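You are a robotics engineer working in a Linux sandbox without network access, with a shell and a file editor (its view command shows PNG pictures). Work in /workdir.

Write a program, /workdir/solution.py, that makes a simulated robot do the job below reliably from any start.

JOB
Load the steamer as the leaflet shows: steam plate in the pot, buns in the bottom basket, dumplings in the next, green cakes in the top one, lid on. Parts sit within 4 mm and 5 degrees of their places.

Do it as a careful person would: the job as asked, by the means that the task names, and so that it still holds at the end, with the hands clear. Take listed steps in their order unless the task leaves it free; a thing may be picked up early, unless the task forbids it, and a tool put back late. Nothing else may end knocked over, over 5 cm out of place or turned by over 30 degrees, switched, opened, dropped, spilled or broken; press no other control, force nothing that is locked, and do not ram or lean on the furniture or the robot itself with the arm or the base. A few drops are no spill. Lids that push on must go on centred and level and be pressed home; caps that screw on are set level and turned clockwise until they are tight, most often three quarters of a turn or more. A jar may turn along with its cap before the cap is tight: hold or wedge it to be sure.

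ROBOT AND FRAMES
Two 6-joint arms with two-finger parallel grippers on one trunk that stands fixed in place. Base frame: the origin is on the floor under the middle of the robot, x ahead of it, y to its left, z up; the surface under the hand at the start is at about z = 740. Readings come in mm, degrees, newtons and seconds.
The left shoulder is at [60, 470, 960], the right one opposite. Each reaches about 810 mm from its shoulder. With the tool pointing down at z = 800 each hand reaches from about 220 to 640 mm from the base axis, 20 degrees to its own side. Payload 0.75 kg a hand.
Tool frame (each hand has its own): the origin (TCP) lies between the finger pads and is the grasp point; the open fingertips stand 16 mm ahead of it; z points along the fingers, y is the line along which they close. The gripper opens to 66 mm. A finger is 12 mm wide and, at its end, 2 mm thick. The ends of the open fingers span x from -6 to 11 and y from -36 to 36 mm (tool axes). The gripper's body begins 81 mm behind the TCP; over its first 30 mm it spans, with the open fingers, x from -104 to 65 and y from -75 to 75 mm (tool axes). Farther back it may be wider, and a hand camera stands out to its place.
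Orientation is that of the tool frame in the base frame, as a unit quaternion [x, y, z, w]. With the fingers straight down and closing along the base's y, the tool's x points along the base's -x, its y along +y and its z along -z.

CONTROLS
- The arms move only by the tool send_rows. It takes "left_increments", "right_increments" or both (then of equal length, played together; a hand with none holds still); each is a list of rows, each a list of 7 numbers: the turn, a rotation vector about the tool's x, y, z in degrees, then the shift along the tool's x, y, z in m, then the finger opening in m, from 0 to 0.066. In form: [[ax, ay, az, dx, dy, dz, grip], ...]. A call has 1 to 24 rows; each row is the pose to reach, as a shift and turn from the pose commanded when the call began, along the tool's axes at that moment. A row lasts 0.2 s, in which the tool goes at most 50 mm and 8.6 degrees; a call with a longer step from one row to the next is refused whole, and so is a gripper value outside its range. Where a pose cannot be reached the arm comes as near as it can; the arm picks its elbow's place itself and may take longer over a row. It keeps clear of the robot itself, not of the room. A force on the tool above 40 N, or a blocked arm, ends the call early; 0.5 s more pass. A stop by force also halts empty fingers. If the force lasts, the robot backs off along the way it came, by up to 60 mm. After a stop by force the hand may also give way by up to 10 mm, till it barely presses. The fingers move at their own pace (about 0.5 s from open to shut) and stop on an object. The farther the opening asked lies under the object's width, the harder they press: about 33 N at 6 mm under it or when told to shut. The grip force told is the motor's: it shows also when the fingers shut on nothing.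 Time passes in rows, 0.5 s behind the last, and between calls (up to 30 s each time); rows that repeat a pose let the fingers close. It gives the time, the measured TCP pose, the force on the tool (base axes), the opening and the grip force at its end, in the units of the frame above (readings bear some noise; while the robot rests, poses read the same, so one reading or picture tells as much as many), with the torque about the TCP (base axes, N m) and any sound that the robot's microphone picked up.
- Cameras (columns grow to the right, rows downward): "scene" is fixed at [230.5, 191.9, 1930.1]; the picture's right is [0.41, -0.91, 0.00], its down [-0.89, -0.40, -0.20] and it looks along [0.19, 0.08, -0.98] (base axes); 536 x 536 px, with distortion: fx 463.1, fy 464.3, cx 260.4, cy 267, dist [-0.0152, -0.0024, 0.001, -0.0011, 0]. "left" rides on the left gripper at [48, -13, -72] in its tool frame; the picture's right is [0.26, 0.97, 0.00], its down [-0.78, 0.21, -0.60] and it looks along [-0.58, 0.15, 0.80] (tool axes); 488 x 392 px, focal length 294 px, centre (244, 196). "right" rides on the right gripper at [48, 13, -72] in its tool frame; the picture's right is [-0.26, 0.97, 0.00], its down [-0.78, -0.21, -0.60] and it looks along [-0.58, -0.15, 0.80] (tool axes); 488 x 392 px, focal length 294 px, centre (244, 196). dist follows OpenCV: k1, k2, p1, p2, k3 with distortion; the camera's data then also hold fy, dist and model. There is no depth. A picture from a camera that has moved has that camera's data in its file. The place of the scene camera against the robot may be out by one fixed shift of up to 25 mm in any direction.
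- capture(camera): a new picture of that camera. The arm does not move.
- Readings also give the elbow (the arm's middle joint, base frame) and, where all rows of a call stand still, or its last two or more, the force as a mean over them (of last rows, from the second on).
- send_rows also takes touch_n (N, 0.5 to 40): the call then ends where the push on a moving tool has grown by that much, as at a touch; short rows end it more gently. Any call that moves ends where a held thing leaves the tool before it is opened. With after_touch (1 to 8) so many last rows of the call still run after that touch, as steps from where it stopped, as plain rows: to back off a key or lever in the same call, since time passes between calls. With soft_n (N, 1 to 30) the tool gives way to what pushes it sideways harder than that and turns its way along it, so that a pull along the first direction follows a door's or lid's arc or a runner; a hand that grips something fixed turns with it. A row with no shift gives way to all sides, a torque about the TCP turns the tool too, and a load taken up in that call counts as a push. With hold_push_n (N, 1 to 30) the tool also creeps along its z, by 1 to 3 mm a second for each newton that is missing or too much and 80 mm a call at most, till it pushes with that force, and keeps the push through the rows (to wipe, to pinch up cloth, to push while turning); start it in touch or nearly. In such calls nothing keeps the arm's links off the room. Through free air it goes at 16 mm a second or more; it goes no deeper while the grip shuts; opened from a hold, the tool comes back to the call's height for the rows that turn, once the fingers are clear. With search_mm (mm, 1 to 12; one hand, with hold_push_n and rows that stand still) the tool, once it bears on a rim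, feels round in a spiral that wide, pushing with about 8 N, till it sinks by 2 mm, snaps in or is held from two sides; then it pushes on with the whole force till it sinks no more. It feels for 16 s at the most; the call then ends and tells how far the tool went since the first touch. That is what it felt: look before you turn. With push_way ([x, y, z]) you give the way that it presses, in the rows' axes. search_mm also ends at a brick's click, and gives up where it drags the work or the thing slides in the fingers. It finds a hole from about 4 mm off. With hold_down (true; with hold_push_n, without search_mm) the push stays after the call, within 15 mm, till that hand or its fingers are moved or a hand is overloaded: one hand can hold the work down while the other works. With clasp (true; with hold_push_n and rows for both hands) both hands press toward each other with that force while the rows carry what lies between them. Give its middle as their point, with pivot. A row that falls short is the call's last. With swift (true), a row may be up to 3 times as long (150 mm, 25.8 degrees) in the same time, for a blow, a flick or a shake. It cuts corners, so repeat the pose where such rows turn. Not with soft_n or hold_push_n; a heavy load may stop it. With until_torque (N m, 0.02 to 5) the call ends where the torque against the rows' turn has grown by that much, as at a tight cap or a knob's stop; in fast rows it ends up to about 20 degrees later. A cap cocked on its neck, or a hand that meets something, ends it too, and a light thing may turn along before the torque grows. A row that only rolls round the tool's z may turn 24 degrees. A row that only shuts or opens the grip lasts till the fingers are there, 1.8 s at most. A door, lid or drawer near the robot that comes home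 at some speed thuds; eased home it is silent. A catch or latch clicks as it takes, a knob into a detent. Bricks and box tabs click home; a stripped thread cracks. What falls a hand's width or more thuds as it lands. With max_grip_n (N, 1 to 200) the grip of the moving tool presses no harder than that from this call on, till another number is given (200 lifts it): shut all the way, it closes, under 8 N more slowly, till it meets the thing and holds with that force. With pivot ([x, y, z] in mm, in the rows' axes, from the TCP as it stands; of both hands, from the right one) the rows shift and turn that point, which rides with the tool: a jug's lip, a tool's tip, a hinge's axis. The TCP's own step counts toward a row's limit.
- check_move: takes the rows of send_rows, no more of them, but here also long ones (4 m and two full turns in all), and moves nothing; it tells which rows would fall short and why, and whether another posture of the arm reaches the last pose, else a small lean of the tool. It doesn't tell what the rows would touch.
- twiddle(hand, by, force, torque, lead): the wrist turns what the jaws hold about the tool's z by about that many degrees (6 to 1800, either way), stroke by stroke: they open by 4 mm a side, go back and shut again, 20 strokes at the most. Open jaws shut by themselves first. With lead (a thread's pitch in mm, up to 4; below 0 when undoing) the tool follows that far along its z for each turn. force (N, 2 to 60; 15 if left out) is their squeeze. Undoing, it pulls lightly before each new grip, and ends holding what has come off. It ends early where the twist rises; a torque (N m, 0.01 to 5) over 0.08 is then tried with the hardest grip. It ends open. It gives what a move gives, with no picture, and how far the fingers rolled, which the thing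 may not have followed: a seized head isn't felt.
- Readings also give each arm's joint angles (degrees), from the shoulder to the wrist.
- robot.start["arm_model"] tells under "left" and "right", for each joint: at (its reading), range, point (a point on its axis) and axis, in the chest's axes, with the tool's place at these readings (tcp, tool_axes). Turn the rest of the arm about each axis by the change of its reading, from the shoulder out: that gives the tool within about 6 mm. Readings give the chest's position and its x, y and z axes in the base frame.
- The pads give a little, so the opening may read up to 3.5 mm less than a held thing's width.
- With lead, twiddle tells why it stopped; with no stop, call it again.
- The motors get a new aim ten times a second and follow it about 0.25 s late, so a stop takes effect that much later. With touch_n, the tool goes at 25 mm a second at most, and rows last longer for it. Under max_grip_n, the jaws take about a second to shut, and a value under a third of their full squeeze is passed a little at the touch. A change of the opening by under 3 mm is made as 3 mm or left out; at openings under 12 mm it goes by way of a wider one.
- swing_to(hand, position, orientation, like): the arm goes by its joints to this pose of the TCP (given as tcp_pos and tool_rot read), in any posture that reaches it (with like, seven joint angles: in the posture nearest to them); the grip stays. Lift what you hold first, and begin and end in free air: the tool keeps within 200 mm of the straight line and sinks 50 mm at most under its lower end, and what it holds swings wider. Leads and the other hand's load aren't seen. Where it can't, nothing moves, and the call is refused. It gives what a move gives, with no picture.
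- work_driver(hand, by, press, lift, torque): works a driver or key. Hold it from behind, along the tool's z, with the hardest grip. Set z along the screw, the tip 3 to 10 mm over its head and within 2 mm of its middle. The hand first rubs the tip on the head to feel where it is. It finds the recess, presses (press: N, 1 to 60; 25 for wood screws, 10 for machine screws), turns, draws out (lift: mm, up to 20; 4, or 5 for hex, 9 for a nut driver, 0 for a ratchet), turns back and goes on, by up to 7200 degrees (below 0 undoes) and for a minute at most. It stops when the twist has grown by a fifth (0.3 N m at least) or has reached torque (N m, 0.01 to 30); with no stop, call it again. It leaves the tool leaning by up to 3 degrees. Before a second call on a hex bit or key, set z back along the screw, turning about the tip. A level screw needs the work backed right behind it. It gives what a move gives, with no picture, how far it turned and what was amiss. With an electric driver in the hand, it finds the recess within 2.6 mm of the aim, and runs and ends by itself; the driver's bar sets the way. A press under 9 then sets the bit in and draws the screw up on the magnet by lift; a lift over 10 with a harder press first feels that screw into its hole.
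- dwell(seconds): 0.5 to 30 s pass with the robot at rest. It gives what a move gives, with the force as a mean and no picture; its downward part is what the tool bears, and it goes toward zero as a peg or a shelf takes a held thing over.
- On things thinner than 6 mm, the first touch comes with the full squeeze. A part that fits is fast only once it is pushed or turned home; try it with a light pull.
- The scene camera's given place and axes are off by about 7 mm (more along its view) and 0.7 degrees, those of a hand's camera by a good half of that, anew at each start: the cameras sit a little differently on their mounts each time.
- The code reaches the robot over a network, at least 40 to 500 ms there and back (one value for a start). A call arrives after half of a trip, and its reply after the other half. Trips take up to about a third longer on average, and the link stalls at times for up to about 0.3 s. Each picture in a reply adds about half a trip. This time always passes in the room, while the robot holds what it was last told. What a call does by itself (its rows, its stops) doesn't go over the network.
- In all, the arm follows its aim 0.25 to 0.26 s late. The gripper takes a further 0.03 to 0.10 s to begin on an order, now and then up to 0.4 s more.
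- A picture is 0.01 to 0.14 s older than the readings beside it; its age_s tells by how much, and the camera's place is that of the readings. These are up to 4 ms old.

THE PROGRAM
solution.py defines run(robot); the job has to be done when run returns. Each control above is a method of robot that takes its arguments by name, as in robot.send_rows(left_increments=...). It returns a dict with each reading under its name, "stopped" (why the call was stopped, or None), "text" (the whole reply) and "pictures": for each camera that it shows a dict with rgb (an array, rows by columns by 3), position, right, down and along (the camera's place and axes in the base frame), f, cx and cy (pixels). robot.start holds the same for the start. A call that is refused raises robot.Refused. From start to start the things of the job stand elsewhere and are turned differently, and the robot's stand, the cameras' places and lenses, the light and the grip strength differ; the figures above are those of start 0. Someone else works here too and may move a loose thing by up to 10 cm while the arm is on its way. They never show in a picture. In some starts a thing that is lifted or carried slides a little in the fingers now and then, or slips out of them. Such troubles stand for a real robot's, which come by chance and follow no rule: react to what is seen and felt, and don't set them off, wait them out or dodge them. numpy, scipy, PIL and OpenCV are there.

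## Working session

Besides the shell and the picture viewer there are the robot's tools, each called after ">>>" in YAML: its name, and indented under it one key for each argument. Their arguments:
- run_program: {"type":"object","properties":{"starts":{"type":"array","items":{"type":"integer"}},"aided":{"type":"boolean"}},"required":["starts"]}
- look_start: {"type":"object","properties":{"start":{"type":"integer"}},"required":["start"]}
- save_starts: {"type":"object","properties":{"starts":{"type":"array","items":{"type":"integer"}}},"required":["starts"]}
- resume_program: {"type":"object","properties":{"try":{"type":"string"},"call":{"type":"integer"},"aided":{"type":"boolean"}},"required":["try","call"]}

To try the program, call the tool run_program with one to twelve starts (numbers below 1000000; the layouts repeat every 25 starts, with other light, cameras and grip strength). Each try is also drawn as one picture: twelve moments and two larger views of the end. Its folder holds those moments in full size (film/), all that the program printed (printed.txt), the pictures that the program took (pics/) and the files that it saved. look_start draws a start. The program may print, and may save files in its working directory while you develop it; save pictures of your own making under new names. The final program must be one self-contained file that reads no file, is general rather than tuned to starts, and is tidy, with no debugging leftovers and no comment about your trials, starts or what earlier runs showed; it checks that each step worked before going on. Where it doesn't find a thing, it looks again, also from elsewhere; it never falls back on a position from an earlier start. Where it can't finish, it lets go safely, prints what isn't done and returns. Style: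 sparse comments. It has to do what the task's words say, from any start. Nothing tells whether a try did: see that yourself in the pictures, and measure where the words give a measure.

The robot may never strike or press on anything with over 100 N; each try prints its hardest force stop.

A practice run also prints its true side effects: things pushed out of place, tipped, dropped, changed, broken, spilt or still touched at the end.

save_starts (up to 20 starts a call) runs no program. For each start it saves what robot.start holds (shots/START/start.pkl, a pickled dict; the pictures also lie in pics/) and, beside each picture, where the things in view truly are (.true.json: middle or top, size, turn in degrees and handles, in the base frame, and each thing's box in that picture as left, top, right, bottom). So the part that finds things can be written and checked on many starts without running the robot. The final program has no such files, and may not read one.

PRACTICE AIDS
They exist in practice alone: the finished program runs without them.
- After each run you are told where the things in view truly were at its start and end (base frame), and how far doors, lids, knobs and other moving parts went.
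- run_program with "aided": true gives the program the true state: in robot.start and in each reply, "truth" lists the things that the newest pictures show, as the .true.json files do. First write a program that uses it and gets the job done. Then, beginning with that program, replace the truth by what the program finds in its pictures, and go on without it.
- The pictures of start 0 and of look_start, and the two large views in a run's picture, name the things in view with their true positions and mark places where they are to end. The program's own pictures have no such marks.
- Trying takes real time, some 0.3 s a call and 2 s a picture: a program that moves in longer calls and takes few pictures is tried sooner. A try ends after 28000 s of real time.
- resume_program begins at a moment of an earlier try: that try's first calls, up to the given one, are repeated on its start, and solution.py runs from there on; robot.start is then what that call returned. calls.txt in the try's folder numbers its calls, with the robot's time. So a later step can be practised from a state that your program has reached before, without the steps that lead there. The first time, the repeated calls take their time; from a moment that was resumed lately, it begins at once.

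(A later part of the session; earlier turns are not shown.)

```bash
cd /workdir && ls && wc -l src/* && cat src/a_kin.py src/b_vis.py
```

```text
build.sh
dev.py
ev.py
exp1.py
exp2.py
exp3.py
exp4.py
geo.py
kin.py
mock.py
mont.py
moves.py
pics
play_data.py
plot.py
probes
refine.py
refits.py
runs
sfm.py
sfm2.py
shots
solution.py
src
start0
t1.py
t10.py
t11.py
t12.py
t13.py
t14.py
t15.py
t16.py
t17.py
t2.py
t3.py
t4.py
t5.py
t6.py
t7.py
t8.py
t9.py
tmp
  111 src/a_kin.py
  161 src/b_vis.py
  307 src/b_zfit.py
  147 src/c_arm.py
  194 src/d_room.py
  788 src/e_job.py
   41 src/z_dev.py
 1749 total
"""Loads the steamer: plate, three baskets with their food, lid.

Each arm calibrates itself from its hand camera, things are found by fitting their
outlines, the left arm does the stacking and the right arm passes it what is out of reach.
Lengths are in mm, joint angles in radians, other angles in degrees.
"""
import functools
import itertools

import cv2
import numpy as np
from scipy.linalg import block_diag
from scipy.ndimage import map_coordinates, maximum_filter
from scipy.optimize import least_squares
from scipy.signal import fftconvolve
from scipy.spatial.transform import Rotation as Rot

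UP = np.array([0., 0., 1.])
TABLE = 740.
BOARD = 8.
OPEN = 66.
SIDE = {'left': 1, 'right': -1}
UPPER_ARM, FOREARM, HAND = np.array([59.55, 0., 300.]), 300., 199.75
Q_MIN = np.radians([-120, -100, 29, -135, 12, -165])
Q_MAX = np.radians([120, 67, 168, 135, 120, 165])
FOCAL, CENTRE, SIZE = 293.9, np.array([243.5, 195.5]), (488, 392)
CAM_POS = {'left': np.array([48.2, -13.4, -72.]), 'right': np.array([48., 13.4, -72.2])}
CAM_ROT = {'left': Rot.from_rotvec([-31.19, -24., 72.47], degrees=True).as_matrix(),
           'right': Rot.from_rotvec([-25.68, -33.41, 100.8], degrees=True).as_matrix()}


_NOTES = []  # dbg
def dbg(*a):  # dbg
    _NOTES.append('%d ' % len(globals().get('SPY').log if 'SPY' in globals() else []) + ' '.join(np.array2string(np.asarray(x), precision=1, suppress_small=True, max_line_width=300) if isinstance(x, np.ndarray) else '%.2f' % x if isinstance(x, float) else str(x) for x in a))  # dbg
class Trouble(Exception):
    """A step did not work out."""


class Slip(Trouble):
    """The load has left the fingers."""


# ---------------------------------------------------------------- kinematics

def norm(v):
    return np.linalg.norm(v, axis=-1)


def unit(v):
    return v / (norm(v)[..., None] + 1e-12)


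def turn(rotvec):
    return Rot.from_rotvec(rotvec, degrees=True).as_matrix()


def about(axis, angle):
    """Rotation matrices about coordinate axis 0, 1 or 2, in radians."""
    i, j = (axis + 1) % 3, (axis + 2) % 3
    m = np.zeros(np.shape(angle) + (3, 3))
    m[..., axis, axis] = 1
    m[..., i, i] = m[..., j, j] = np.cos(angle)
    m[..., j, i] = np.sin(angle)
    m[..., i, j] = -m[..., j, i]
    return m


def tool(yaw, lean=0., roll=0.):
    """Fingers down, tipped towards `yaw` by `lean` and sideways by `roll`."""
    return (about(2, np.radians(yaw)) @ about(0, np.radians(roll))
            @ about(1, np.pi - np.radians(lean)))


def circle(n):
    a = np.arange(n) * 2 * np.pi / n
    return np.c_[np.cos(a), np.sin(a), np.zeros(n)]


def shoulder(hand):
    return np.array([60., 470. * SIDE[hand], 960.])


def links(hand, q):
    """Elbow, wrist and tool orientation."""
    upper = about(2, q[..., 0]) @ about(1, q[..., 1])
    fore = upper @ about(1, q[..., 2])
    elbow = shoulder(hand) + upper @ UPPER_ARM
    rot = fore @ about(2, q[..., 3]) @ about(1, q[..., 4]) @ about(2, q[..., 5])
    return elbow, elbow + fore[..., 2] * FOREARM, rot


def forward(hand, q):
    _, wrist, rot = links(hand, q)
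    return wrist + rot[..., 2] * HAND, rot


def inverse(hand, pos, rot):
    w = pos - rot[..., 2] * HAND - shoulder(hand)
    upper, bend = norm(UPPER_ARM), np.arctan2(UPPER_ARM[0], UPPER_ARM[2])
    e = np.arccos(np.clip((norm(w) ** 2 - upper ** 2 - FOREARM ** 2) / (2 * upper * FOREARM), -1, 1))
    q1 = np.arctan2(w[..., 1], w[..., 0])
    q2 = (np.arctan2(norm(w[..., :2]), w[..., 2]) - bend
          - np.arctan2(FOREARM * np.sin(e), upper + FOREARM * np.cos(e)))
    m = np.swapaxes(about(2, q1) @ about(1, q2 + e + bend), -1, -2) @ rot
    return np.stack([q1, q2, e + bend, np.arctan2(m[..., 1, 2], m[..., 0, 2]),
                     np.arccos(np.clip(m[..., 2, 2], -1, 1)),
                     np.arctan2(m[..., 2, 1], -m[..., 2, 0])], -1)


def in_range(q, slack=0.):
    return ((q > Q_MIN - slack) & (q < Q_MAX + slack)).all(-1)


# ---------------------------------------------------------------- pictures

# One finger as the hand camera sees it, y counted outward from its pad.
FINGER_OUTLINE = np.array([[-19.8, 5., -34.], [-1.8, -.1, 16.4], [8.5, .1, 16.8], [16.3, 19.3, -24.]])
FINGER_HULL = np.vstack([FINGER_OUTLINE, [[-29, 6, -56], [-27, 28, -56], [22, 30, -46], [23, 3, -46]]])


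def fingers(points, width):
    return [(points + [0, width / 2, 0]) * [1, side, 1] for side in (1, -1)]


def project(points, pos, axes):
    v = (points - pos) @ axes
    return v[..., :2] / np.maximum(v[..., 2:], 1e-3) * FOCAL + CENTRE


def sample(image, px, border=cv2.BORDER_CONSTANT):
    grid = np.clip(px, -9, 999).astype(np.float32).reshape(len(px), -1, 2)
    return cv2.remap(image, grid, None, cv2.INTER_LINEAR, borderMode=border).reshape(px.shape[:-1] + image.shape[2:])


def ramp(x, zero, one):
    return np.clip((x - zero) / (one - zero), 0, 1)


class View:
    def __init__(self, arm, picture):
        self.arm, self.rgb, self.width = arm, picture['rgb'], arm.width
        axes = Rot.from_matrix(np.transpose([picture[k] for k in ('right', 'down', 'along')]))
        rot = axes.as_matrix() @ CAM_ROT[arm.hand].T
        self.q = inverse(arm.hand, picture['position'] - rot @ CAM_POS[arm.hand], rot)
        self.update()

    def update(self):
        self.pos, self.axes = self.arm.camera(self.q)
        self.image = cv2.GaussianBlur(self.rgb.astype(np.float32), (0, 0), .7) / self.arm.grey.astype(np.float32)
        self.free = self.arm.unhidden(self.width)
        self.maps = {}

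    def project(self, points):
        return project(points, self.pos, self.axes)

    def colour(self, name):
        """How much each pixel looks like the named material, from 0 to 1."""
        if name not in self.maps:
            red, green, blue = np.moveaxis(cv2.GaussianBlur(self.image, (0, 0), .6) + .02, 2, 0)
            self.maps = dict(list(self.maps.items())[-1:])
            self.maps[name] = COLOURS[name](np.log(red / green), np.log(blue / green), green).astype(np.float32)
        return self.maps[name]


def filling(u, v, light):
    return ramp(u, .18, .28) * ramp(u, .95, .85) * ramp(v + 1.6 * u, -.08, .1) * ramp(v, -.03, -.1) * ramp(light, .25, .35)


COLOURS = {
    'bun': lambda u, v, light: (np.interp(u - v, [-.25, -.1, 0, .07, .3, .5], [0, .45, .45, 1, 1, 0])
                                * ramp(u, -.12, -.06) * ramp(light, .3, .5)),
    'dumpling': lambda u, v, light: np.maximum(filling(u, v, light),
                                               ramp(-v - 2.3 * u, .08, .25) * ramp(u, -.02, .06) * ramp(v, -.3, -.45)),
    'filling': filling,
    'cake': lambda u, v, light: ramp(u, -.05, -.15) * ramp(v, -.15, -.3),
    'bamboo': lambda u, v, light: ramp(u, .07, .13) * ramp(u, .65, .5) * ramp(v + 1.5 * u, .05, -.05),
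    'wood': lambda u, v, light: ramp(u, .33, .45) * ramp(v, -.15, -.3) * ramp(light, .75, .55),
    'red': lambda u, v, light: ramp(u, .55, .75) * ramp(v, -.45, -.3),
    'blue': lambda u, v, light: ramp(u, -.15, -.28) * ramp(v, .08, .18),
    'black': lambda u, v, light: ramp(light, .6, .4) * ramp(abs(u) + abs(v), .45, .3),
}


# ---------------------------------------------------------------- self-calibration

def finger_distance(views):
    """Signed pixel distance from the fingers, which are dark in every picture."""
    light = np.percentile([v.rgb.max(2) for v in views], 80, axis=0).astype(np.uint8)
    dark = (light < .55 * np.percentile(light, 70)).astype(np.uint8)
    blobs = cv2.findContours(cv2.morphologyEx(dark, cv2.MORPH_OPEN, np.ones((3, 3))), cv2.RETR_EXTERNAL, cv2.CHAIN_APPROX_SIMPLE)[0]
    filled = np.zeros_like(dark)
    for blob in blobs:
        if cv2.contourArea(blob) > 3000:
            cv2.fillConvexPoly(filled, cv2.convexHull(blob), 1)
    filled |= dark & cv2.dilate(filled, np.ones((5, 5)))
    return (cv2.distanceTransform(1 - filled, cv2.DIST_L2, 0) - cv2.distanceTransform(filled, cv2.DIST_L2, 0)
            + filled - .5)


def triangulate(origin_a, ray_a, origin_b, ray_b):
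    a, b, base = unit(ray_a), unit(ray_b), origin_b - origin_a
    c, on_a, on_b = (a * b).sum(1), (a * base).sum(1), (b * base).sum(1)
    t = (on_a - c * on_b) / (1 - c * c + 1e-9)
    point = origin_a + a * t[:, None]
    return point, t, norm(point - origin_b - b * (c * t - on_b)[:, None])


def match_features(views, mask, slack):
    """Rows of: first view, second view, the feature's ray in each."""
    sift, found, rows = cv2.SIFT_create(contrastThreshold=.012, enable_precise_upscale=True), {}, []
    for i, view in enumerate(views):
        keys, codes = sift.detectAndCompute(cv2.cvtColor(view.rgb, cv2.COLOR_RGB2GRAY), mask)
        if len(keys) > 10:
            rays = np.c_[(np.array([k.pt for k in keys]) - CENTRE) / FOCAL, np.ones(len(keys))]
            found[i] = rays, np.sqrt(codes / codes.sum(1, keepdims=True))
    for i, j in itertools.combinations(found, 2):
        near = cv2.BFMatcher().knnMatch(found[i][1], found[j][1], k=2)
        near = sorted((a.distance / b.distance, a.queryIdx, a.trainIdx) for a, b in near if a.distance < .8 * b.distance)
        near = sorted({m[2]: m for m in near[::-1]}.values())
        a, b = found[i][0][[m[1] for m in near]], found[j][0][[m[2] for m in near]]
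        point, depth, miss = triangulate(views[i].pos, a @ views[i].axes.T, views[j].pos, b @ views[j].axes.T)
        keep = (miss < slack * depth) & (depth > 60) & (abs(point[:, 2] - TABLE - 130) < 230)
        a, b = a[keep], b[keep]
        if len(a) >= 10:
            fits = cv2.findEssentialMat(a[:, :2].copy(), b[:, :2].copy(), np.eye(3), cv2.USAC_MAGSAC, .999, 1 / FOCAL)[1]
            if fits is not None and fits.sum() >= 9:
                rows.append(np.c_[np.tile([i, j], (len(a), 1)), a, b][fits[:, 0] > 0][:60])
    return np.vstack(rows + [np.zeros((0, 8))])


def calibrate(arm, views):
    """Fits the joints' offsets and the camera's mount.

    Returns the places of the features seen and the doubt left in the wrist's angles.
    """
    distance = finger_distance(views)
    outline = np.vstack([np.linspace(p, q, 9)[1:-1] for p, q in zip(FINGER_OUTLINE, FINGER_OUTLINE[1:])])
    outline = np.vstack(fingers(outline, OPEN))
    spread = np.r_[.01, .5, .5, [3] * 3, [4] * 3, [.5] * 3]
    readings = np.array([v.q for v in views])

    def rays(rows):
        pos, axes = arm.camera(readings)
        i, j = rows[:, :2].T.astype(int)
        return pos[i], np.einsum('nij,nj->ni', axes[i], rows[:, 2:5]), pos[j], np.einsum('nij,nj->ni', axes[j], rows[:, 5:])

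    def errors(cal, rows):
        arm.cal = cal
        here, a, there, b = rays(rows)
        u, v = np.cross(there - here, b), np.cross(there - here, a)
        px = project(outline, *arm.mount())
        edge = map_coordinates(distance, px.T[::-1], order=1, mode='nearest') * (abs(px - CENTRE) < CENTRE).all(1)
        return np.r_[FOCAL * (a * u).sum(1) / np.hypot(norm(u), norm(v)), .7 * edge, .7 * cal / spread]

    arm.cal = np.zeros(12)
    for slack, scales in ((.17, (20, 8, 3, 1)), (.04, (3, 1, .5))):
        for view in views:
            view.update()
        rows = match_features(views, (distance > 6).astype(np.uint8), slack)
        for scale in scales:
            best = least_squares(errors, arm.cal, args=(rows,), loss='cauchy', f_scale=scale, x_scale=spread, max_nfev=30)
            arm.cal = best.x
    doubt = np.sqrt(np.diag(np.linalg.inv(best.jac.T @ best.jac + np.diag(.1 / spread ** 2))))[3:6].max()
    points, depth, miss = triangulate(*rays(rows))
    true = miss < .005 * depth
    return points[true], doubt if true.sum() > .6 * len(rows) + 30 else np.inf


def table_grey(views):
    table = np.mgrid[330:730:8, -400:600:8, 0:1].reshape(3, -1).T + UP * TABLE
    seen = np.vstack([sample(v.rgb, px)[sample(v.free, px) > .9] for v in views for px in [v.project(table)]]) + 1.
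    return np.median(seen[np.ptp(np.log(seen), axis=1) < .25], axis=0)
```

```bash
cd /workdir && cat src/b_zfit.py
```

```text
# ---------------------------------------------------------------- things and their outlines

class Shape:
    """A solid of revolution standing on its origin.

    solids: rings of (inner radius, outer radius, bottom, top) that fill it
    edges:  circles of (radius, height, colour inside or None) that show in a picture
    dome:   (radius, height) profile of a convex part of one colour
    """

    def __init__(self, solids, edges=(), dome=(), colour=None):
        self.solids, self.edges, self.colour = np.array(solids, float), edges, colour
        self.radius, self.height = self.solids[:, 1].max(), self.solids[:, 3].max()
        self.dome = np.vstack([circle(40) * r + UP * z for r, z in dome] + [np.zeros((0, 3))])
        self.skin = np.vstack([circle(max(8, int(r / 3))) * r + UP * z for _, r, *ends in solids for z in ends])


SHAPES = {
    'pot': Shape([(0, 74, 5, 74), (70.5, 77, 50, 90), (70.5, 88.5, 86, 90), (70.5, 74, 90, 97)],
                 [(70.6, 97, None), (75.4, 94, None), (88.6, 90, None), (57.7, 74, None)]),
    'basket': Shape([(70.5, 82.5, 0, 45), (70.5, 74, 45, 52), (0, 71, 0, 13)],
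                    [(70.5, 52, None), (75.7, 49.5, None), (82.6, 45, None), (82.2, 0, 'bamboo')]),
    'plate': Shape([(0, 67, 0, 3), (0, 8.6, 0, 22)], [(67, 2.8, None)], [(8.5, 3.5), (8.6, 20.2), (6.8, 22)], 'black'),
    'lid': Shape([(0, 82.5, 0, 24), (0, 12.5, 0, 46)], [(82.7, 24, None), (77, 24, None), (82.3, 0, 'bamboo')],
                 [(12.4, 24), (12.6, 43), (10, 46)], 'wood'),
    'bun': Shape([(0, 24.5, 4, 19), (0, 19, 0, 25), (0, 11, 0, 33)], (),
                 [(17, 0), (21.7, 3), (24.6, 8), (25, 12), (24.2, 17), (21.5, 23.3), (15.3, 28.7), (8, 32)], 'bun'),
    'dumpling': Shape([(0, 17.5, 0, 30.5)], [(13.1, 30.7, 'filling')],
                      [(13, 0), (16.8, 4.2), (18, 11), (17.4, 18), (17.4, 30.2)], 'dumpling'),
    'cake': Shape([(0, 19, 0, 20.2)], [(9.4, 20.5, None), (7, 20.5, None)],
                  [(17.3, 0), (18.5, 3), (19.1, 8), (19.4, 13), (18, 18), (14.5, 20.6)], 'cake'),
}
FOOD = {'bun': 4, 'dumpling': 5, 'cake': 5}
FLOOR, SLAT_PITCH = 13.5, 15.55


def upright(axis):
    """The shortest turn from the vertical to this axis."""
    way = np.cross(UP, axis)
    return Rot.from_rotvec(unit(way + [1e-9, 0, 0]) * np.arctan2(norm(way), axis[2])).as_matrix()


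class Thing:
    def __init__(self, kind, pos, axis=UP):
        self.kind, self.shape = kind, SHAPES[kind]
        self.pos, self.axis = np.array(pos, float), np.array(axis, float)
        self.yaw, self.match, self.points = None, 0., 0

    @property
    def middle(self):
        return self.pos + self.axis * self.shape.height / 2

    @property
    def tilt(self):
        return np.degrees(np.arccos(np.clip(self.axis[2], -1, 1)))

    def copy(self):
        return Thing(self.kind, self.pos, self.axis)

    def become(self, other):
        self.pos, self.axis = other.pos, other.axis

    def put(self, points):
        return self.pos + points @ upright(self.axis).T

    def distances(self, points):
        """Signed distances to each of its solids, along a new first axis."""
        rel = points - self.pos
        z = rel @ self.axis
        r = np.sqrt(np.maximum((rel * rel).sum(-1) - z * z, 0))
        return np.array([box(np.maximum(r - r1, r0 - r if r0 else -99), np.maximum(z - z1, z0 - z))
                         for r0, r1, z0, z1 in self.shape.solids])


def box(a, b):
    return np.hypot(np.maximum(a, 0), np.maximum(b, 0)) + np.minimum(np.maximum(a, b), 0)


def hidden(points, eye, things):
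    steps = points[:, None] + unit(eye - points)[:, None] * np.r_[2:30:2., 30:200:5.][:, None]
    blocked = np.zeros(len(points), bool)
    for thing in things:
        if norm(steps[::4, ::4] - thing.middle).min() < 1.2 * thing.shape.radius + 25:
            blocked |= (thing.distances(steps) < -.5).any((0, 2))
    return blocked


def curves(thing, view):
    """The closed curves that the thing shows in this view, with the colour inside each."""
    shape = thing.shape
    if len(shape.dome):
        cloud = thing.put(shape.dome)
        px = view.project(cloud)
        hull = cv2.convexHull(px.astype(np.float32), returnPoints=False)[:, 0]
        hull = np.r_[hull, hull[0]]
        along = np.r_[0, np.cumsum(norm(np.diff(px[hull], axis=0)))]
        at = np.arange(48) * along[-1] / 48
        yield np.transpose([np.interp(at, along, c) for c in cloud[hull].T]), shape.colour, False
    for r, z, colour in shape.edges:
        near = norm(thing.put(circle(12) * r + UP * z) - view.pos).min() < 150
        yield thing.put(circle(20 if r < 30 else 200 if near else 80) * r + UP * z), colour, True


def evidence(thing, views, others, modes, share):
    """For each visible outline point: how each mode moves it, and the edges found along its normal."""
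    found = []
    for view in views:
        if unit(thing.middle - view.pos) @ view.axes[:, 2] < .3:
            continue
        for points, colour, own in curves(thing, view):
            px = view.project(points)
            way = unit(np.roll(px, -1, 0) - np.roll(px, 1, 0))
            normal = way[:, ::-1] * [1, -1]
            normal *= np.sign((normal * (px - px.mean(0))).sum())
            seen = (sample(view.free, px) > .9) & ((points - view.pos) @ view.axes[:, 2] > 20)
            if seen.any():
                seen[seen] = ~hidden(points[seen], view.pos, list(others) + [thing] * own)
            if seen.any():
                points, px, normal = points[seen], px[seen], normal[seen]
                moves = modes[:, None, :3] + np.cross(np.radians(modes[:, None, 3:]), points - thing.middle)
                found.append((view, colour, px, normal, 20 * ((view.project(points + moves / 20) - px) * normal).sum(2).T))
    if not found:
        return np.zeros((0, 5)), None, None
    lever = np.vstack([f[4] for f in found])
    reach = int(np.clip(2.5 * share * np.percentile(norm(lever), 90), 4, 60)) + 4
    offsets, strengths = np.arange(-reach, reach + .1, .5), []
    for view, colour, px, normal, _ in found:
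        strip = px[:, None] + normal[:, None] * offsets[:, None]
        slope = norm(np.gradient(np.sqrt(sample(view.image, strip, cv2.BORDER_REPLICATE)), axis=1))
        peak = (slope == maximum_filter(slope, (1, 5))) & (sample(view.free, strip) > .9)
        strength = peak * slope ** 2 / (slope ** 2 + .008 ** 2)
        if colour:
            like = sample(view.colour(colour), strip)
            strength *= ramp(np.roll(like, 5, 1), 0, .6) * ramp(np.roll(like, 5, 1) - np.roll(like, -5, 1), -.15, .45)
        strengths.append(strength)
    return lever, offsets, np.vstack(strengths)


def climb(lever, offsets, strength, guesses, prior):
    """Mean-shift ascent of pose changes on the edges found. Returns the best and its share of edges met."""
    rows = np.arange(len(lever))
    for blur in [b for b in (8, 4, 2) if b < offsets[-1] / 4] + [1.2, 1.]:
        gap = offsets[:, None] - offsets
        kernel = np.exp(-.5 * (gap / blur) ** 2)
        mass, pull = strength @ kernel, strength @ (kernel * gap)
        for _ in range(6):
            moved = guesses @ lever.T
            at = np.clip(np.rint((moved - offsets[0]) * 2).astype(int), 0, len(offsets) - 1)
            met = mass[rows, at]
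            weight = met / (met + .15) * .25 / max(blur / 1.5, 1) * (abs(moved) < offsets[-1])
            target = offsets[at] + pull[rows, at] / (met + 1e-6)
            normal = (lever.T * weight[:, None]) @ lever + np.eye(len(prior))
            guesses = np.linalg.solve(normal, ((weight * target) @ lever + prior)[..., None])[..., 0]
    met = np.minimum(met, 1).sum(1)
    best = np.argmax(met - ((guesses - prior) ** 2).sum(1))
    return guesses[best], float(met[best] / len(lever))


def fit(thing, views, others=(), side=4., up=3., tilt=3., modes=None):
    """The pose near the thing's that best explains the views.

    It may differ by about the given spreads, or along modes: rows of a shift and a turn about its middle.
    """
    if modes is None:
        modes = block_diag(np.diag([side, side, up]), upright(thing.axis)[:, :2].T * tilt)
    now, total, dice = thing.copy(), np.zeros(len(modes)), np.random.default_rng(0)
    for share in (1, .25, .05):
        lever, offsets, strength = evidence(now, views, others, modes, share)
        if len(lever) < 12:
            break
        guesses = np.vstack([0 * total, dice.normal(size=(int(40 * share), len(modes))) * share])
        step, now.match = climb(lever, offsets, strength, guesses, -total)
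        total = total + step
        now.axis, now.points = turn(total @ modes[:, 3:]) @ thing.axis, len(lever)
        now.pos = thing.middle + total @ modes[:, :3] - now.axis * now.shape.height / 2
    return now


def worth(thing):
    return thing.points * (thing.match - .45)


def fit_tumbled(thing, views, others):
    """As fit, for a thing that may lean, and for food that may lie on its side or upside down."""
    best = fit(thing, views, others, side=5, up=5, tilt=10 if thing.kind in FOOD else 2)
    if best.match > .72 or best.points < 30:
        return best
    axes = np.vstack([circle(8), unit(circle(5) + UP), UP, -UP]) if thing.kind in FOOD else unit(circle(6) + 5 * UP)
    guesses = [Thing(thing.kind, best.middle - axis * thing.shape.height / 2, axis) for axis in axes]
    spreads = (3, 3, 16) if thing.kind in FOOD else (7, 7, 5)
    return max([best] + [fit(guess, views, others, *spreads) for guess in guesses], key=worth)


# ---------------------------------------------------------------- finding things

CELL = 3.
GRID = np.mgrid[150:900:CELL, -600:930:CELL, 0:1][..., 0].transpose(1, 2, 0)


def overhead(views, z, layer):
    """The mean over the views of a layer laid on the level z, and how many views see each cell."""
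    total, count, points = 0., 0., GRID + UP * z
    for view in views:
        px, ray = view.project(points), view.pos - points
        weight = sample(view.free, px) * ramp(norm(ray), 750, 550) * ramp(unit(ray)[..., 2], .3, .5)
        total, count = total + weight * layer(view, px), count + weight
    return total / (count + .05), count


def colour_map(views, name, z):
    return overhead(views, z, lambda view, px: sample(view.colour(name), px))


def grain(view, px):
    """Direction of edges as a doubled angle, so that both polarities agree."""
    dx, dy = np.gradient(np.sqrt(sample(view.image, px, cv2.BORDER_REPLICATE)), axis=(0, 1))
    doubled = ((dx + 1j * dy) ** 2).sum(-1)
    return doubled / (abs(doubled) + .03 ** 2)


def band(field, inner, outer, order=0):
    k = (np.mgrid[-45:46, -45:46] * CELL * [[[1]], [[1j]]]).sum(0)
    inside = (abs(k) >= inner) & (abs(k) <= outer)
    return fftconvolve(field, inside * np.exp(-1j * order * np.angle(k)) / inside.sum(), 'same').real


def candidates(kind, views, level):
    shape = SHAPES[kind]
    r = shape.radius
    if kind in FOOD:
        like, count = colour_map(views, kind, level + shape.height / 2)
        score, least = (band(like, 0, .7 * r) - band(like, 1.5 * r, 2 * r)) * (count > .5), .25
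    else:
        r, z, _ = shape.edges[0]
        score, least = band(overhead(views, level + z, grain)[0], r - 4, r + 4, 2), .07
        score *= ramp(band(colour_map(views, 'bamboo', level + z)[0], 0, 60), *((.2, .4) if kind in ('basket', 'lid') else (.5, .3)))
    peaks = (score == maximum_filter(score, int(1.4 * r / CELL))) & (score > least)
    return [(s, Thing(kind, pos + UP * level)) for s, pos in zip(score[peaks], GRID[peaks])]


def facing(thing, views, most=5):
    """The nearest views that show the thing."""
    shown = [v for v in views if sample(v.free, v.project(thing.put(thing.shape.skin))).mean() > .3]
    return sorted(shown, key=lambda v: norm(v.pos - thing.middle))[:most]


def clash(a, b):
    if (a.kind in FOOD) != (b.kind in FOOD):
        piece, part = (a, b) if a.kind in FOOD else (b, a)
        return part.distances(piece.middle).min() < 4
    level = abs(a.middle[2] - b.middle[2]) < (a.shape.height + b.shape.height) / 2 - 12
    return level and norm((a.middle - b.middle)[:2]) < .8 * (a.shape.radius + b.shape.radius)


def detect(kind, views, others, levels=(TABLE,), most=1):
    """New things of this kind that stand on about these levels, best first."""
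    rise = BOARD / 2 if kind in FOOD else 0
    guesses, found = [], []
    for _, guess in sorted(sum([candidates(kind, views, z + rise) for z in levels], []), key=lambda c: -c[0]):
        if len(guesses) < most + 5 and not any(clash(guess, other) for other in guesses + list(others)):
            guesses.append(guess)
    for guess in guesses:
        if sum(t.match > .72 for t in found) < most:
            found.append(fit_tumbled(guess, facing(guess, views), others))
    kept = []
    for thing in sorted(found, key=lambda t: -t.match * t.points ** .15):
        if thing.points > 30 and thing.match > .56 and not any(clash(thing, other) for other in kept + list(others)):
            kept.append(thing)
    return kept[:most]


def visible(view, points, things):
    flat = points.reshape(-1, 3)
    return ((sample(view.free, view.project(flat)) > .9) & ~hidden(flat, view.pos, things)).reshape(points.shape[:-1])


def slat_direction(basket, views):
    floor = np.mgrid[-60:61:2., -60:61:2., 0:1].reshape(3, -1).T
    floor = floor[norm(floor) < 62]
    waves = np.exp(2j * np.pi / SLAT_PITCH * floor @ circle(720)[180:540].T)
    points, power = basket.put(floor + UP * FLOOR), np.zeros(360)
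    for view in views:
        seen = visible(view, points, [basket])
        if seen.any():
            light = np.sqrt(sample(view.image, view.project(points[seen])).mean(1))
            power += abs((light - light.mean()) @ waves[seen]) ** 2
    return np.argmax(power) / 2


def handle_direction(pot, views):
    points = pot.put(np.array([circle(720) * r + UP * z for r, z in ((91, 68), (95, 68), (99, 67))]))
    seen = np.array([visible(view, points, [pot]) for view in views])
    dark = np.array([sample(view.colour('black'), view.project(points)) for view in views])
    ring = ((dark - .4) * seen).sum((0, 1)).reshape(2, 360).sum(0)
    return np.argmax(sum(np.roll(ring, k) * ramp(abs(k), 34, 14) for k in range(-34, 35))) / 2


def red_wall(view, pot):
    """Where the middle of the pot's red wall shows, or None."""
    red = (view.colour('red') * view.free > .5).astype(np.uint8)
    stats, centres = (a[1:] for a in cv2.connectedComponentsWithStats(red)[2:])
    rays = np.c_[(centres - CENTRE) / FOCAL, np.ones(len(centres))] @ view.axes.T
    spots = view.pos + rays * (pot.pos[2] + 40 - view.pos[2]) / rays[:, 2:]
    areas = stats[:, cv2.CC_STAT_AREA] * (norm(spots - pot.middle) < 240)
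    return spots[np.argmax(areas)] if (areas > 150).any() else None
```

```bash
cd /workdir && cat src/c_arm.py src/d_room.py
```

```text
# ---------------------------------------------------------------- one arm

# Friction holds a joint within a band about its sagged command. Degrees, and degrees per m of lever.
SAG = np.array([[0, -.26, .2, 0, .05, 0], [0, 3.6, .15, 6.4, 4.3, 0]])
BAND = np.array([[.15, .13, .31, .11, .14, .18], [0, 2., .24, 1.3, 1.3, 0]])


class Arm:
    def __init__(self, robot, hand):
        self.robot, self.hand = robot, hand
        self.other = self.load = self.grasp = self.taken_at = None
        self.cal, self.shift, self.bias = np.zeros(12), np.zeros(3), np.zeros(6)
        self.grey = np.full(3, 115.)
        self.note(robot.start)
        self.aim, self.opening = self.q, OPEN

    def note(self, reply):
        q = np.radians(np.array(reply[self.hand + '_joint angles'])[[0, 1, 3, 4, 5, 6]])
        q[[0, 3, 5]] *= -SIDE[self.hand]
        fine = inverse(self.hand, np.array(reply[self.hand + '_tcp_pos']), forward(self.hand, q)[1])
        self.q = fine if np.abs(fine - q).max() < .005 else q
        self.width = reply[self.hand + '_gripper_width']

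    def pose(self, q=None):
        """Where the tool really is at these joint readings."""
        pos, rot = forward(self.hand, (self.q if q is None else q) + np.radians(self.cal[:6]))
        return pos + self.shift, rot

    def joints(self, pos, rot):
        return inverse(self.hand, pos - self.shift, rot) - np.radians(self.cal[:6])

    def carried(self, load):
        """Where a thing is that is given in the tool's frame."""
        pos, rot = self.pose()
        return Thing(load.kind, pos + rot @ load.pos, rot @ load.axis)

    def mount(self):
        return CAM_POS[self.hand] + self.cal[6:9], turn(self.cal[9:]) @ CAM_ROT[self.hand]

    def camera(self, q):
        (pos, rot), (at, axes) = self.pose(q), self.mount()
        return pos + rot @ at, rot @ axes

    def unhidden(self, width):
        """Mask of the pixels that the fingers leave free."""
        mask = np.ones(SIZE[::-1], np.uint8)
        for finger in fingers(FINGER_HULL, width):
            cv2.fillConvexPoly(mask, cv2.convexHull(project(finger, *self.mount()).round().astype(np.int32)), 0)
        return cv2.erode(mask, np.ones((7, 7)), borderValue=0)

    def look(self):
        return View(self, self.robot.capture(camera=self.hand)['pictures'][self.hand])

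    def swing(self, q):
        pos, rot = forward(self.hand, q)
        self.command(q, self.robot.swing_to, hand=self.hand, position=pos.tolist(),
                     orientation=Rot.from_matrix(rot).as_quat().tolist())

    def command(self, aim, control, **arguments):
        try:
            reply = control(**arguments)
        except self.robot.Refused as refusal:
            raise Trouble(refusal)
        self.aim = aim
        for arm in (self, self.other):
            arm.note(reply)
            if reply['stopped']:
                arm.aim, arm.bias = arm.q, np.zeros(6)
        if self.load and (self.width < 5 or 'left the tool' in (reply['stopped'] or '')):
            raise Slip('the %s slipped out of the fingers' % self.load.kind)
        if reply['stopped']:
            raise Trouble('the %s arm was %s' % (self.hand, reply['stopped'].split(';')[0]))

    def play(self, q):
        """How far the joints sag at this posture, and half the width of their friction band."""
        _, wrist, rot = links(self.hand, q + np.vstack([np.zeros(6), np.eye(6)]) / 1000)
        height = wrist[:, 2] + rot[:, 2, 2] * HAND / 2
        lever = height[0] - height[1:]
        return np.radians(SAG[0] + SAG[1] * lever) + self.bias, np.radians(BAND[0] + BAND[1] * abs(lever))

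    def strides(self, path, mm, degrees):
        pos, rot = forward(self.hand, path)
        angle = Rot.from_matrix(np.swapaxes(rot[:-1], 1, 2) @ rot[1:]).magnitude()
        angle = np.degrees(np.maximum(angle, np.abs(np.diff(path, axis=0)).max(1)))
        return np.maximum(norm(np.diff(pos, axis=0)) / mm, angle / degrees) + 1e-6

    def follow(self, path, pace=30., touching=False):
        """Runs along joint waypoints, leading by the friction band, and ends with the command in its middle."""
        path = np.vstack([self.q, path])
        along = np.r_[0, np.cumsum(self.strides(path, pace, 3 + pace / 10))]
        n = int(np.ceil(along[-1])) + 1
        speed = np.minimum(1, np.minimum(np.arange(1, n + 1) / 2.5, np.arange(n, 0, -1) / 3.5))
        at = np.cumsum(speed) / speed.sum() * along[-1]
        steps, aims = np.transpose([np.interp(at, along, joint) for joint in path.T]), []
        for q, earlier in zip(steps, np.vstack([path[[0] * 4], steps])):
            sag, band = self.play(q)
            aims.append(q - sag + np.clip(4 * (q - earlier), -band, band))
        self.send(aims + aims[-1:] * 3 + [path[-1] - sag])
        if not touching:
            self.bias += np.clip(.3 * (self.q - path[-1]), -.003, .003)
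        dbg('   follow', self.hand, n, self.pose()[0] - self.pose(path[-1])[0], np.degrees(self.q - path[-1]), self.width, np.degrees(self.bias))

    def line(self, pos, rot, pace=12.):
        """Moves the tool straight to this pose."""
        here, now = self.pose()
        share = np.linspace(0, 1, 9)[1:, None]
        swing = Rot.from_matrix(rot @ now.T).as_rotvec(degrees=True)
        path = self.joints(here + share * (pos - here), turn(share * swing) @ now)
        if not in_range(path[-1], np.radians(5)):
            raise Trouble('a pose is out of reach')
        self.follow(path, pace)

    def raised(self, q, height):
        """These joints with the tool lifted by the shoulder alone."""
        return q - np.eye(6)[1] * height / norm((forward(self.hand, q)[0] - shoulder(self.hand))[:2])

    def settle(self, q, within, point=np.zeros(3)):
        """Corrects till a point that rides with the tool is that close to where these joints put it."""
        goal, axes = self.pose(q)
        for _ in range(5):
            pos, rot = self.pose()
            if norm((pos - goal + (rot - axes) @ point) * [1, 1, .3]) < within:
                break
            self.follow([q], 12.)

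    def lower(self, height):
        self.follow([self.raised(self.q, -height)], 4., touching=True)

    def set_fingers(self, opening, **options):
        self.opening = opening
        for _ in range(4):
            before = self.width
            self.send([self.aim] * 3, **options)
            if abs(self.width - before) < .5 or abs(self.width - opening) < 1:
                break

    def send(self, aims, **options):
        aims = np.vstack([self.aim, aims])
        parts = np.ceil(self.strides(aims, 46., 8.)).astype(int)
        aims = np.vstack([np.linspace(a, b, n + 1)[1:] for a, b, n in zip(aims, aims[1:], parts)])
        for batch in np.array_split(aims, int(np.ceil(len(aims) / 24))):
            (start, axes), (pos, rot) = forward(self.hand, self.aim), forward(self.hand, batch)
            rows = np.c_[Rot.from_matrix(axes.T @ rot).as_rotvec(degrees=True),
                         (pos - start) @ axes / 1000, np.full(len(batch), self.opening / 1000)]
            self.command(batch[-1], self.robot.send_rows, **{self.hand + '_increments': rows.tolist()}, **options)


# ---------------------------------------------------------------- the room and what fits in it

def finger_points():
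    back = np.r_[0:53:6.5, 60, 70, 82]
    middle, half = 3 - .05 * back, np.minimum(6 + .33 * back, 31)
    inner, outer = .1 * back, np.minimum(2 + .42 * back, 27)
    return np.vstack([np.c_[middle + k * half, y, 16.5 - back]
                      for k, y in ((-1, inner), (1, inner), (-1, outer), (0, outer), (1, outer))])


FINGER_POINTS = finger_points()
HAND_BALLS = np.array([(x, y, -91, 15) for x in (-16, 8) for y in range(-63, 64, 21)]
                      + [(47, -13, -84, 13), (47, 13, -84, 13), (52, 0, -98, 14), (30, 0, -98, 16)]
                      + [(x, 0, -116, 25) for x in (-91, -65, -40)] + [(0, 0, z, 33) for z in (-125, -160, -200)], float)
PLATFORM = 165., 840.


def body(arm, q, width, load=None):
    """Centres and radii of balls that cover the hand, its load and the forearm."""
    elbow, wrist, rot = links(arm.hand, q + np.radians(arm.cal[:6]))
    points = np.vstack(fingers(FINGER_POINTS, width) + ([] if load is None else [load.put(load.shape.skin)]))
    balls = np.vstack([np.c_[points, np.zeros(len(points))], HAND_BALLS])
    hand = wrist[:, None] + (balls[:, :3] + UP * HAND) @ np.swapaxes(rot, 1, 2)
    fore = wrist[:, None] + (elbow - wrist)[:, None] * np.linspace(.15, 1, 6)[:, None]
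    return np.concatenate([hand, fore], 1) + arm.shift, np.r_[balls[:, 3], [42] * 6]


class Room:
    def __init__(self):
        self.things = []
        self.board = self.leaflet = self.extent = None

    def but(self, *things):
        return [t for t in self.things if t not in things]

    def off_board(self, points):
        if self.board is None:
            return np.full(points.shape[:-1], 999.)
        centre, axes, half = self.board
        return box(*np.moveaxis(abs((points[..., :2] - centre) @ axes) - half, -1, 0))

    def off_leaflet(self, points):
        if self.leaflet is None:
            return np.full(points.shape[:-1], 999.)
        normal, offset, middle = self.leaflet
        return box(points @ normal - offset, np.maximum(abs(points[..., 1] - middle) - 250, points[..., 2] - TABLE - 300))

    def level(self, points):
        return TABLE + BOARD * (self.off_board(points) < 0)

    def gaps(self, points, radii, things):
        """For each set of balls, its distance to each obstacle."""
        x, z = points[..., 0], points[..., 2]
        gaps = [z - self.level(points) + 4, box(x - PLATFORM[0], z - PLATFORM[1]), self.off_leaflet(points) - 8]
        gaps = list((np.array(gaps) - radii).min(2))
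        for thing in things:
            close = norm(points - thing.middle) - radii < np.hypot(thing.shape.radius, thing.shape.height / 2) + 45
            if close.any():
                near = np.full((len(thing.shape.solids),) + close.shape, 45.)
                near[:, close] = thing.distances(points[close]) - np.broadcast_to(radii, close.shape)[close]
                gaps.extend(near.min(2))
                if thing.kind == 'pot':
                    gaps.append((box(norm((points - thing.pos)[..., :2]) - 102, abs(z - thing.pos[2] - 70) - 5) - radii).min(1) + 2)
        return np.array(gaps)

    def rate(self, arm, pos, rot, ways, width, things, margin=0., load=None):
        """Cost of tool poses, each with the straight ways into it: infinite where out of reach."""
        shape, ways = pos.shape[:-1], [np.broadcast_to(w, pos.shape).reshape(-1, 3) for w in ways]
        pos, rot = pos.reshape(-1, 3), rot.reshape(-1, 3, 3)
        q = np.array([arm.joints(pos + way, rot) for way in [0] + ways])
        ok, cost = in_range(q).all(0), np.full(len(pos), np.inf)
        if ok.any():
            q = q[:, ok]
            swept = [q[0]] + [q[0] + (end - q[0]) * k for end in q[1:] for k in (.4, 1)]
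            gaps = self.gaps(*body(arm, np.vstack(swept), width, load), things)
            gaps = gaps.reshape(len(gaps), len(swept), -1).min(1) - margin
            d = np.degrees(q)
            cost[ok] = (10 * np.exp(-np.maximum(gaps, -30) / 3).sum(0)
                        + (1.5 * ramp(d[..., 2], 45, 29) + 3 * ramp(d[..., 4], 35, 12)
                           + (d[..., 3] / 80) ** 2 + (d[..., 5] / 130) ** 2).max(0))
        return cost.reshape(shape)

    def route(self, arm, goal, things):
        """Joint waypoints to the goal that keep the hand and its load clear."""
        def stations(q):
            pos, rot = arm.pose(q)
            inward = unit((shoulder(arm.hand) - pos) * [1, 1, 0])
            ways = [0 * UP] + [turn(UP * angle) @ inward * back for back in (50, 110, 180) for angle in (0, 50, -50)]
            near = arm.joints(np.array([pos + UP * up + way for up in (0, 40, 80, 130, 190, 260) for way in ways]), rot)[1:]
            return np.vstack([q, near[in_range(near)]])

        def length(a, b):
            return np.hypot(norm(arm.pose(a)[0] - arm.pose(b)[0]), 80 * norm(a - b))

        def clearance(path):
            return self.gaps(*body(arm, path, max(arm.width, arm.opening), arm.load), things).min(0)

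        @functools.lru_cache(None)
        def shortfall(a, b):
            path = np.linspace(nodes[a], nodes[b], int(length(nodes[a], nodes[b]) / 15) + 2)
            wanted = np.minimum(ends[0] + .25 * length(path, arm.q), ends[1] + .25 * length(path, goal))
            return max((np.minimum(wanted - 3, 24) - clearance(path)).max(), 0) if len(path) > 2 else 0.

        ends = clearance(np.array([arm.q, goal]))
        outs, ins = stations(arm.q), stations(goal)
        nodes, best = np.vstack([outs, ins]), (np.inf, np.inf, None)
        total = length(outs, arm.q)[:, None] + length(outs[:, None], ins) + length(ins, goal)
        for i, j in zip(*np.unravel_index(np.argsort(total, axis=None), total.shape)):
            lack, legs = 0., [(0, i), (len(outs) + j, len(outs)), (i, len(outs) + j)]
            for leg in legs:
                if total[i, j] + 60 * lack < best[0]:
                    lack = max(lack, shortfall(*leg))
            if total[i, j] + 60 * lack < best[0]:
                best = total[i, j] + 60 * lack, lack, (legs[0], legs[2], legs[1])
        dbg('   route', best[2], float(best[1]), ends, shortfall.cache_info().misses)
        if best[1] > 15:
            raise Trouble('no clear way for the %s arm' % arm.hand)
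        return np.vstack([np.linspace(nodes[a], nodes[b], 9)[1:] for a, b in best[2]])


def find_board(views):
    like, count = colour_map(views, 'blue', TABLE + BOARD)
    blue = cv2.morphologyEx(((like > .5) & (count > .5)).astype(np.uint8), cv2.MORPH_OPEN, np.ones((5, 5)))
    if blue.sum() < 1000:
        return None
    centre, size, angle = cv2.minAreaRect(GRID[blue > 0][:, :2].astype(np.float32))
    return np.array(centre), about(2, np.radians(angle))[:2, :2], np.array(size) / 2 + CELL / 2


def find_leaflet(points, pot):
    rel = points - pot.pos
    points = points[(rel[:, 2] > 40) & (rel[:, 0] > 110) & (rel[:, 0] < 420) & (abs(rel[:, 1]) < 320)]
    if len(points) < 12:
        return None
    middle = np.median(points, axis=0)
    rel = points - middle
    a, b, c = least_squares(lambda v: np.r_[rel[:, 0] - rel[:, 1:] @ v[:2] - v[2], 20 * v[:2]], [0, .5, 0],
                            loss='cauchy', f_scale=4).x
    normal = unit(np.array([-1, a, b]))
    return normal, normal @ (middle + [c, 0, 0]), np.mean(np.percentile(points[:, 1], [5, 95]))


# ---------------------------------------------------------------- grasps

PINCH = np.array([3., 0., 9.])
# Radius and height of the spot that is pinched, its width, the force.
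GRIPS = {'plate': (0, 13.5, 17, 25), 'lid': (0, 35, 25, 30), 'basket': (76.5, 29, 12, 40),
         'bun': (0, 13, 49, 4), 'dumpling': (0, 16, 35, 4), 'cake': (0, 13, 38, 4)}
YAWS = np.arange(0, 360, 10.)
APPROACH, LIFT = 45., 50.


def tumbled(thing):
    return thing.kind in FOOD and thing.tilt > 40


def grasps(thing):
    """Tool poses in the thing's own frame, and a cost for each."""
    radius, height = GRIPS[thing.kind][:2]
    lean, side = np.arange(-12, 55, 6.), 0
    if radius:
        lean, side = np.array(list(itertools.product(np.arange(-18, 19, 6.), (1, -1)))).T
    cost = (lean / (8 if radius else 28)) ** 2
    if tumbled(thing):
        lean = np.arange(-174, 181, 6.)
        lean = lean[abs(abs(lean) - thing.tilt) < 58]
        height, cost = min(height, thing.shape.height - height), 0 * lean
    rot = tool(0, lean)
    return np.outer(side, [0, radius, 0]) + UP * height - rot @ PINCH, rot, cost


def tipped(shape, pos, rot, tip):
    """These tool poses once the thing is tipped about the fingers' line, so that they stand steeper."""
    if not tip:
        return pos, rot
    lean = np.degrees(np.arctan2(-rot[:, 2, 0], -rot[:, 2, 2]))
    spin = turn(rot[..., 1] * np.where(lean > 6, tip, -tip)[:, None])
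    return np.einsum('gij,gj->gi', spin, pos) - np.outer((spin[:, 2] @ shape.dome.T).min(1), UP), spin @ rot


def around(thing, pos, rot, yaws):
    """Tool poses for each of these grasps, turned about the thing's axis by each yaw."""
    spin = upright(thing.axis) @ about(2, np.radians(yaws))
    return thing.pos + np.einsum('yij,gj->gyi', spin, pos), spin @ rot[:, None]


def heading(rot):
    return np.degrees(np.arctan2(-rot[..., 0, 1], rot[..., 1, 1]))


def between(a, b):
    return np.degrees(Rot.from_matrix(np.swapaxes(a, -1, -2) @ b).magnitude())
```

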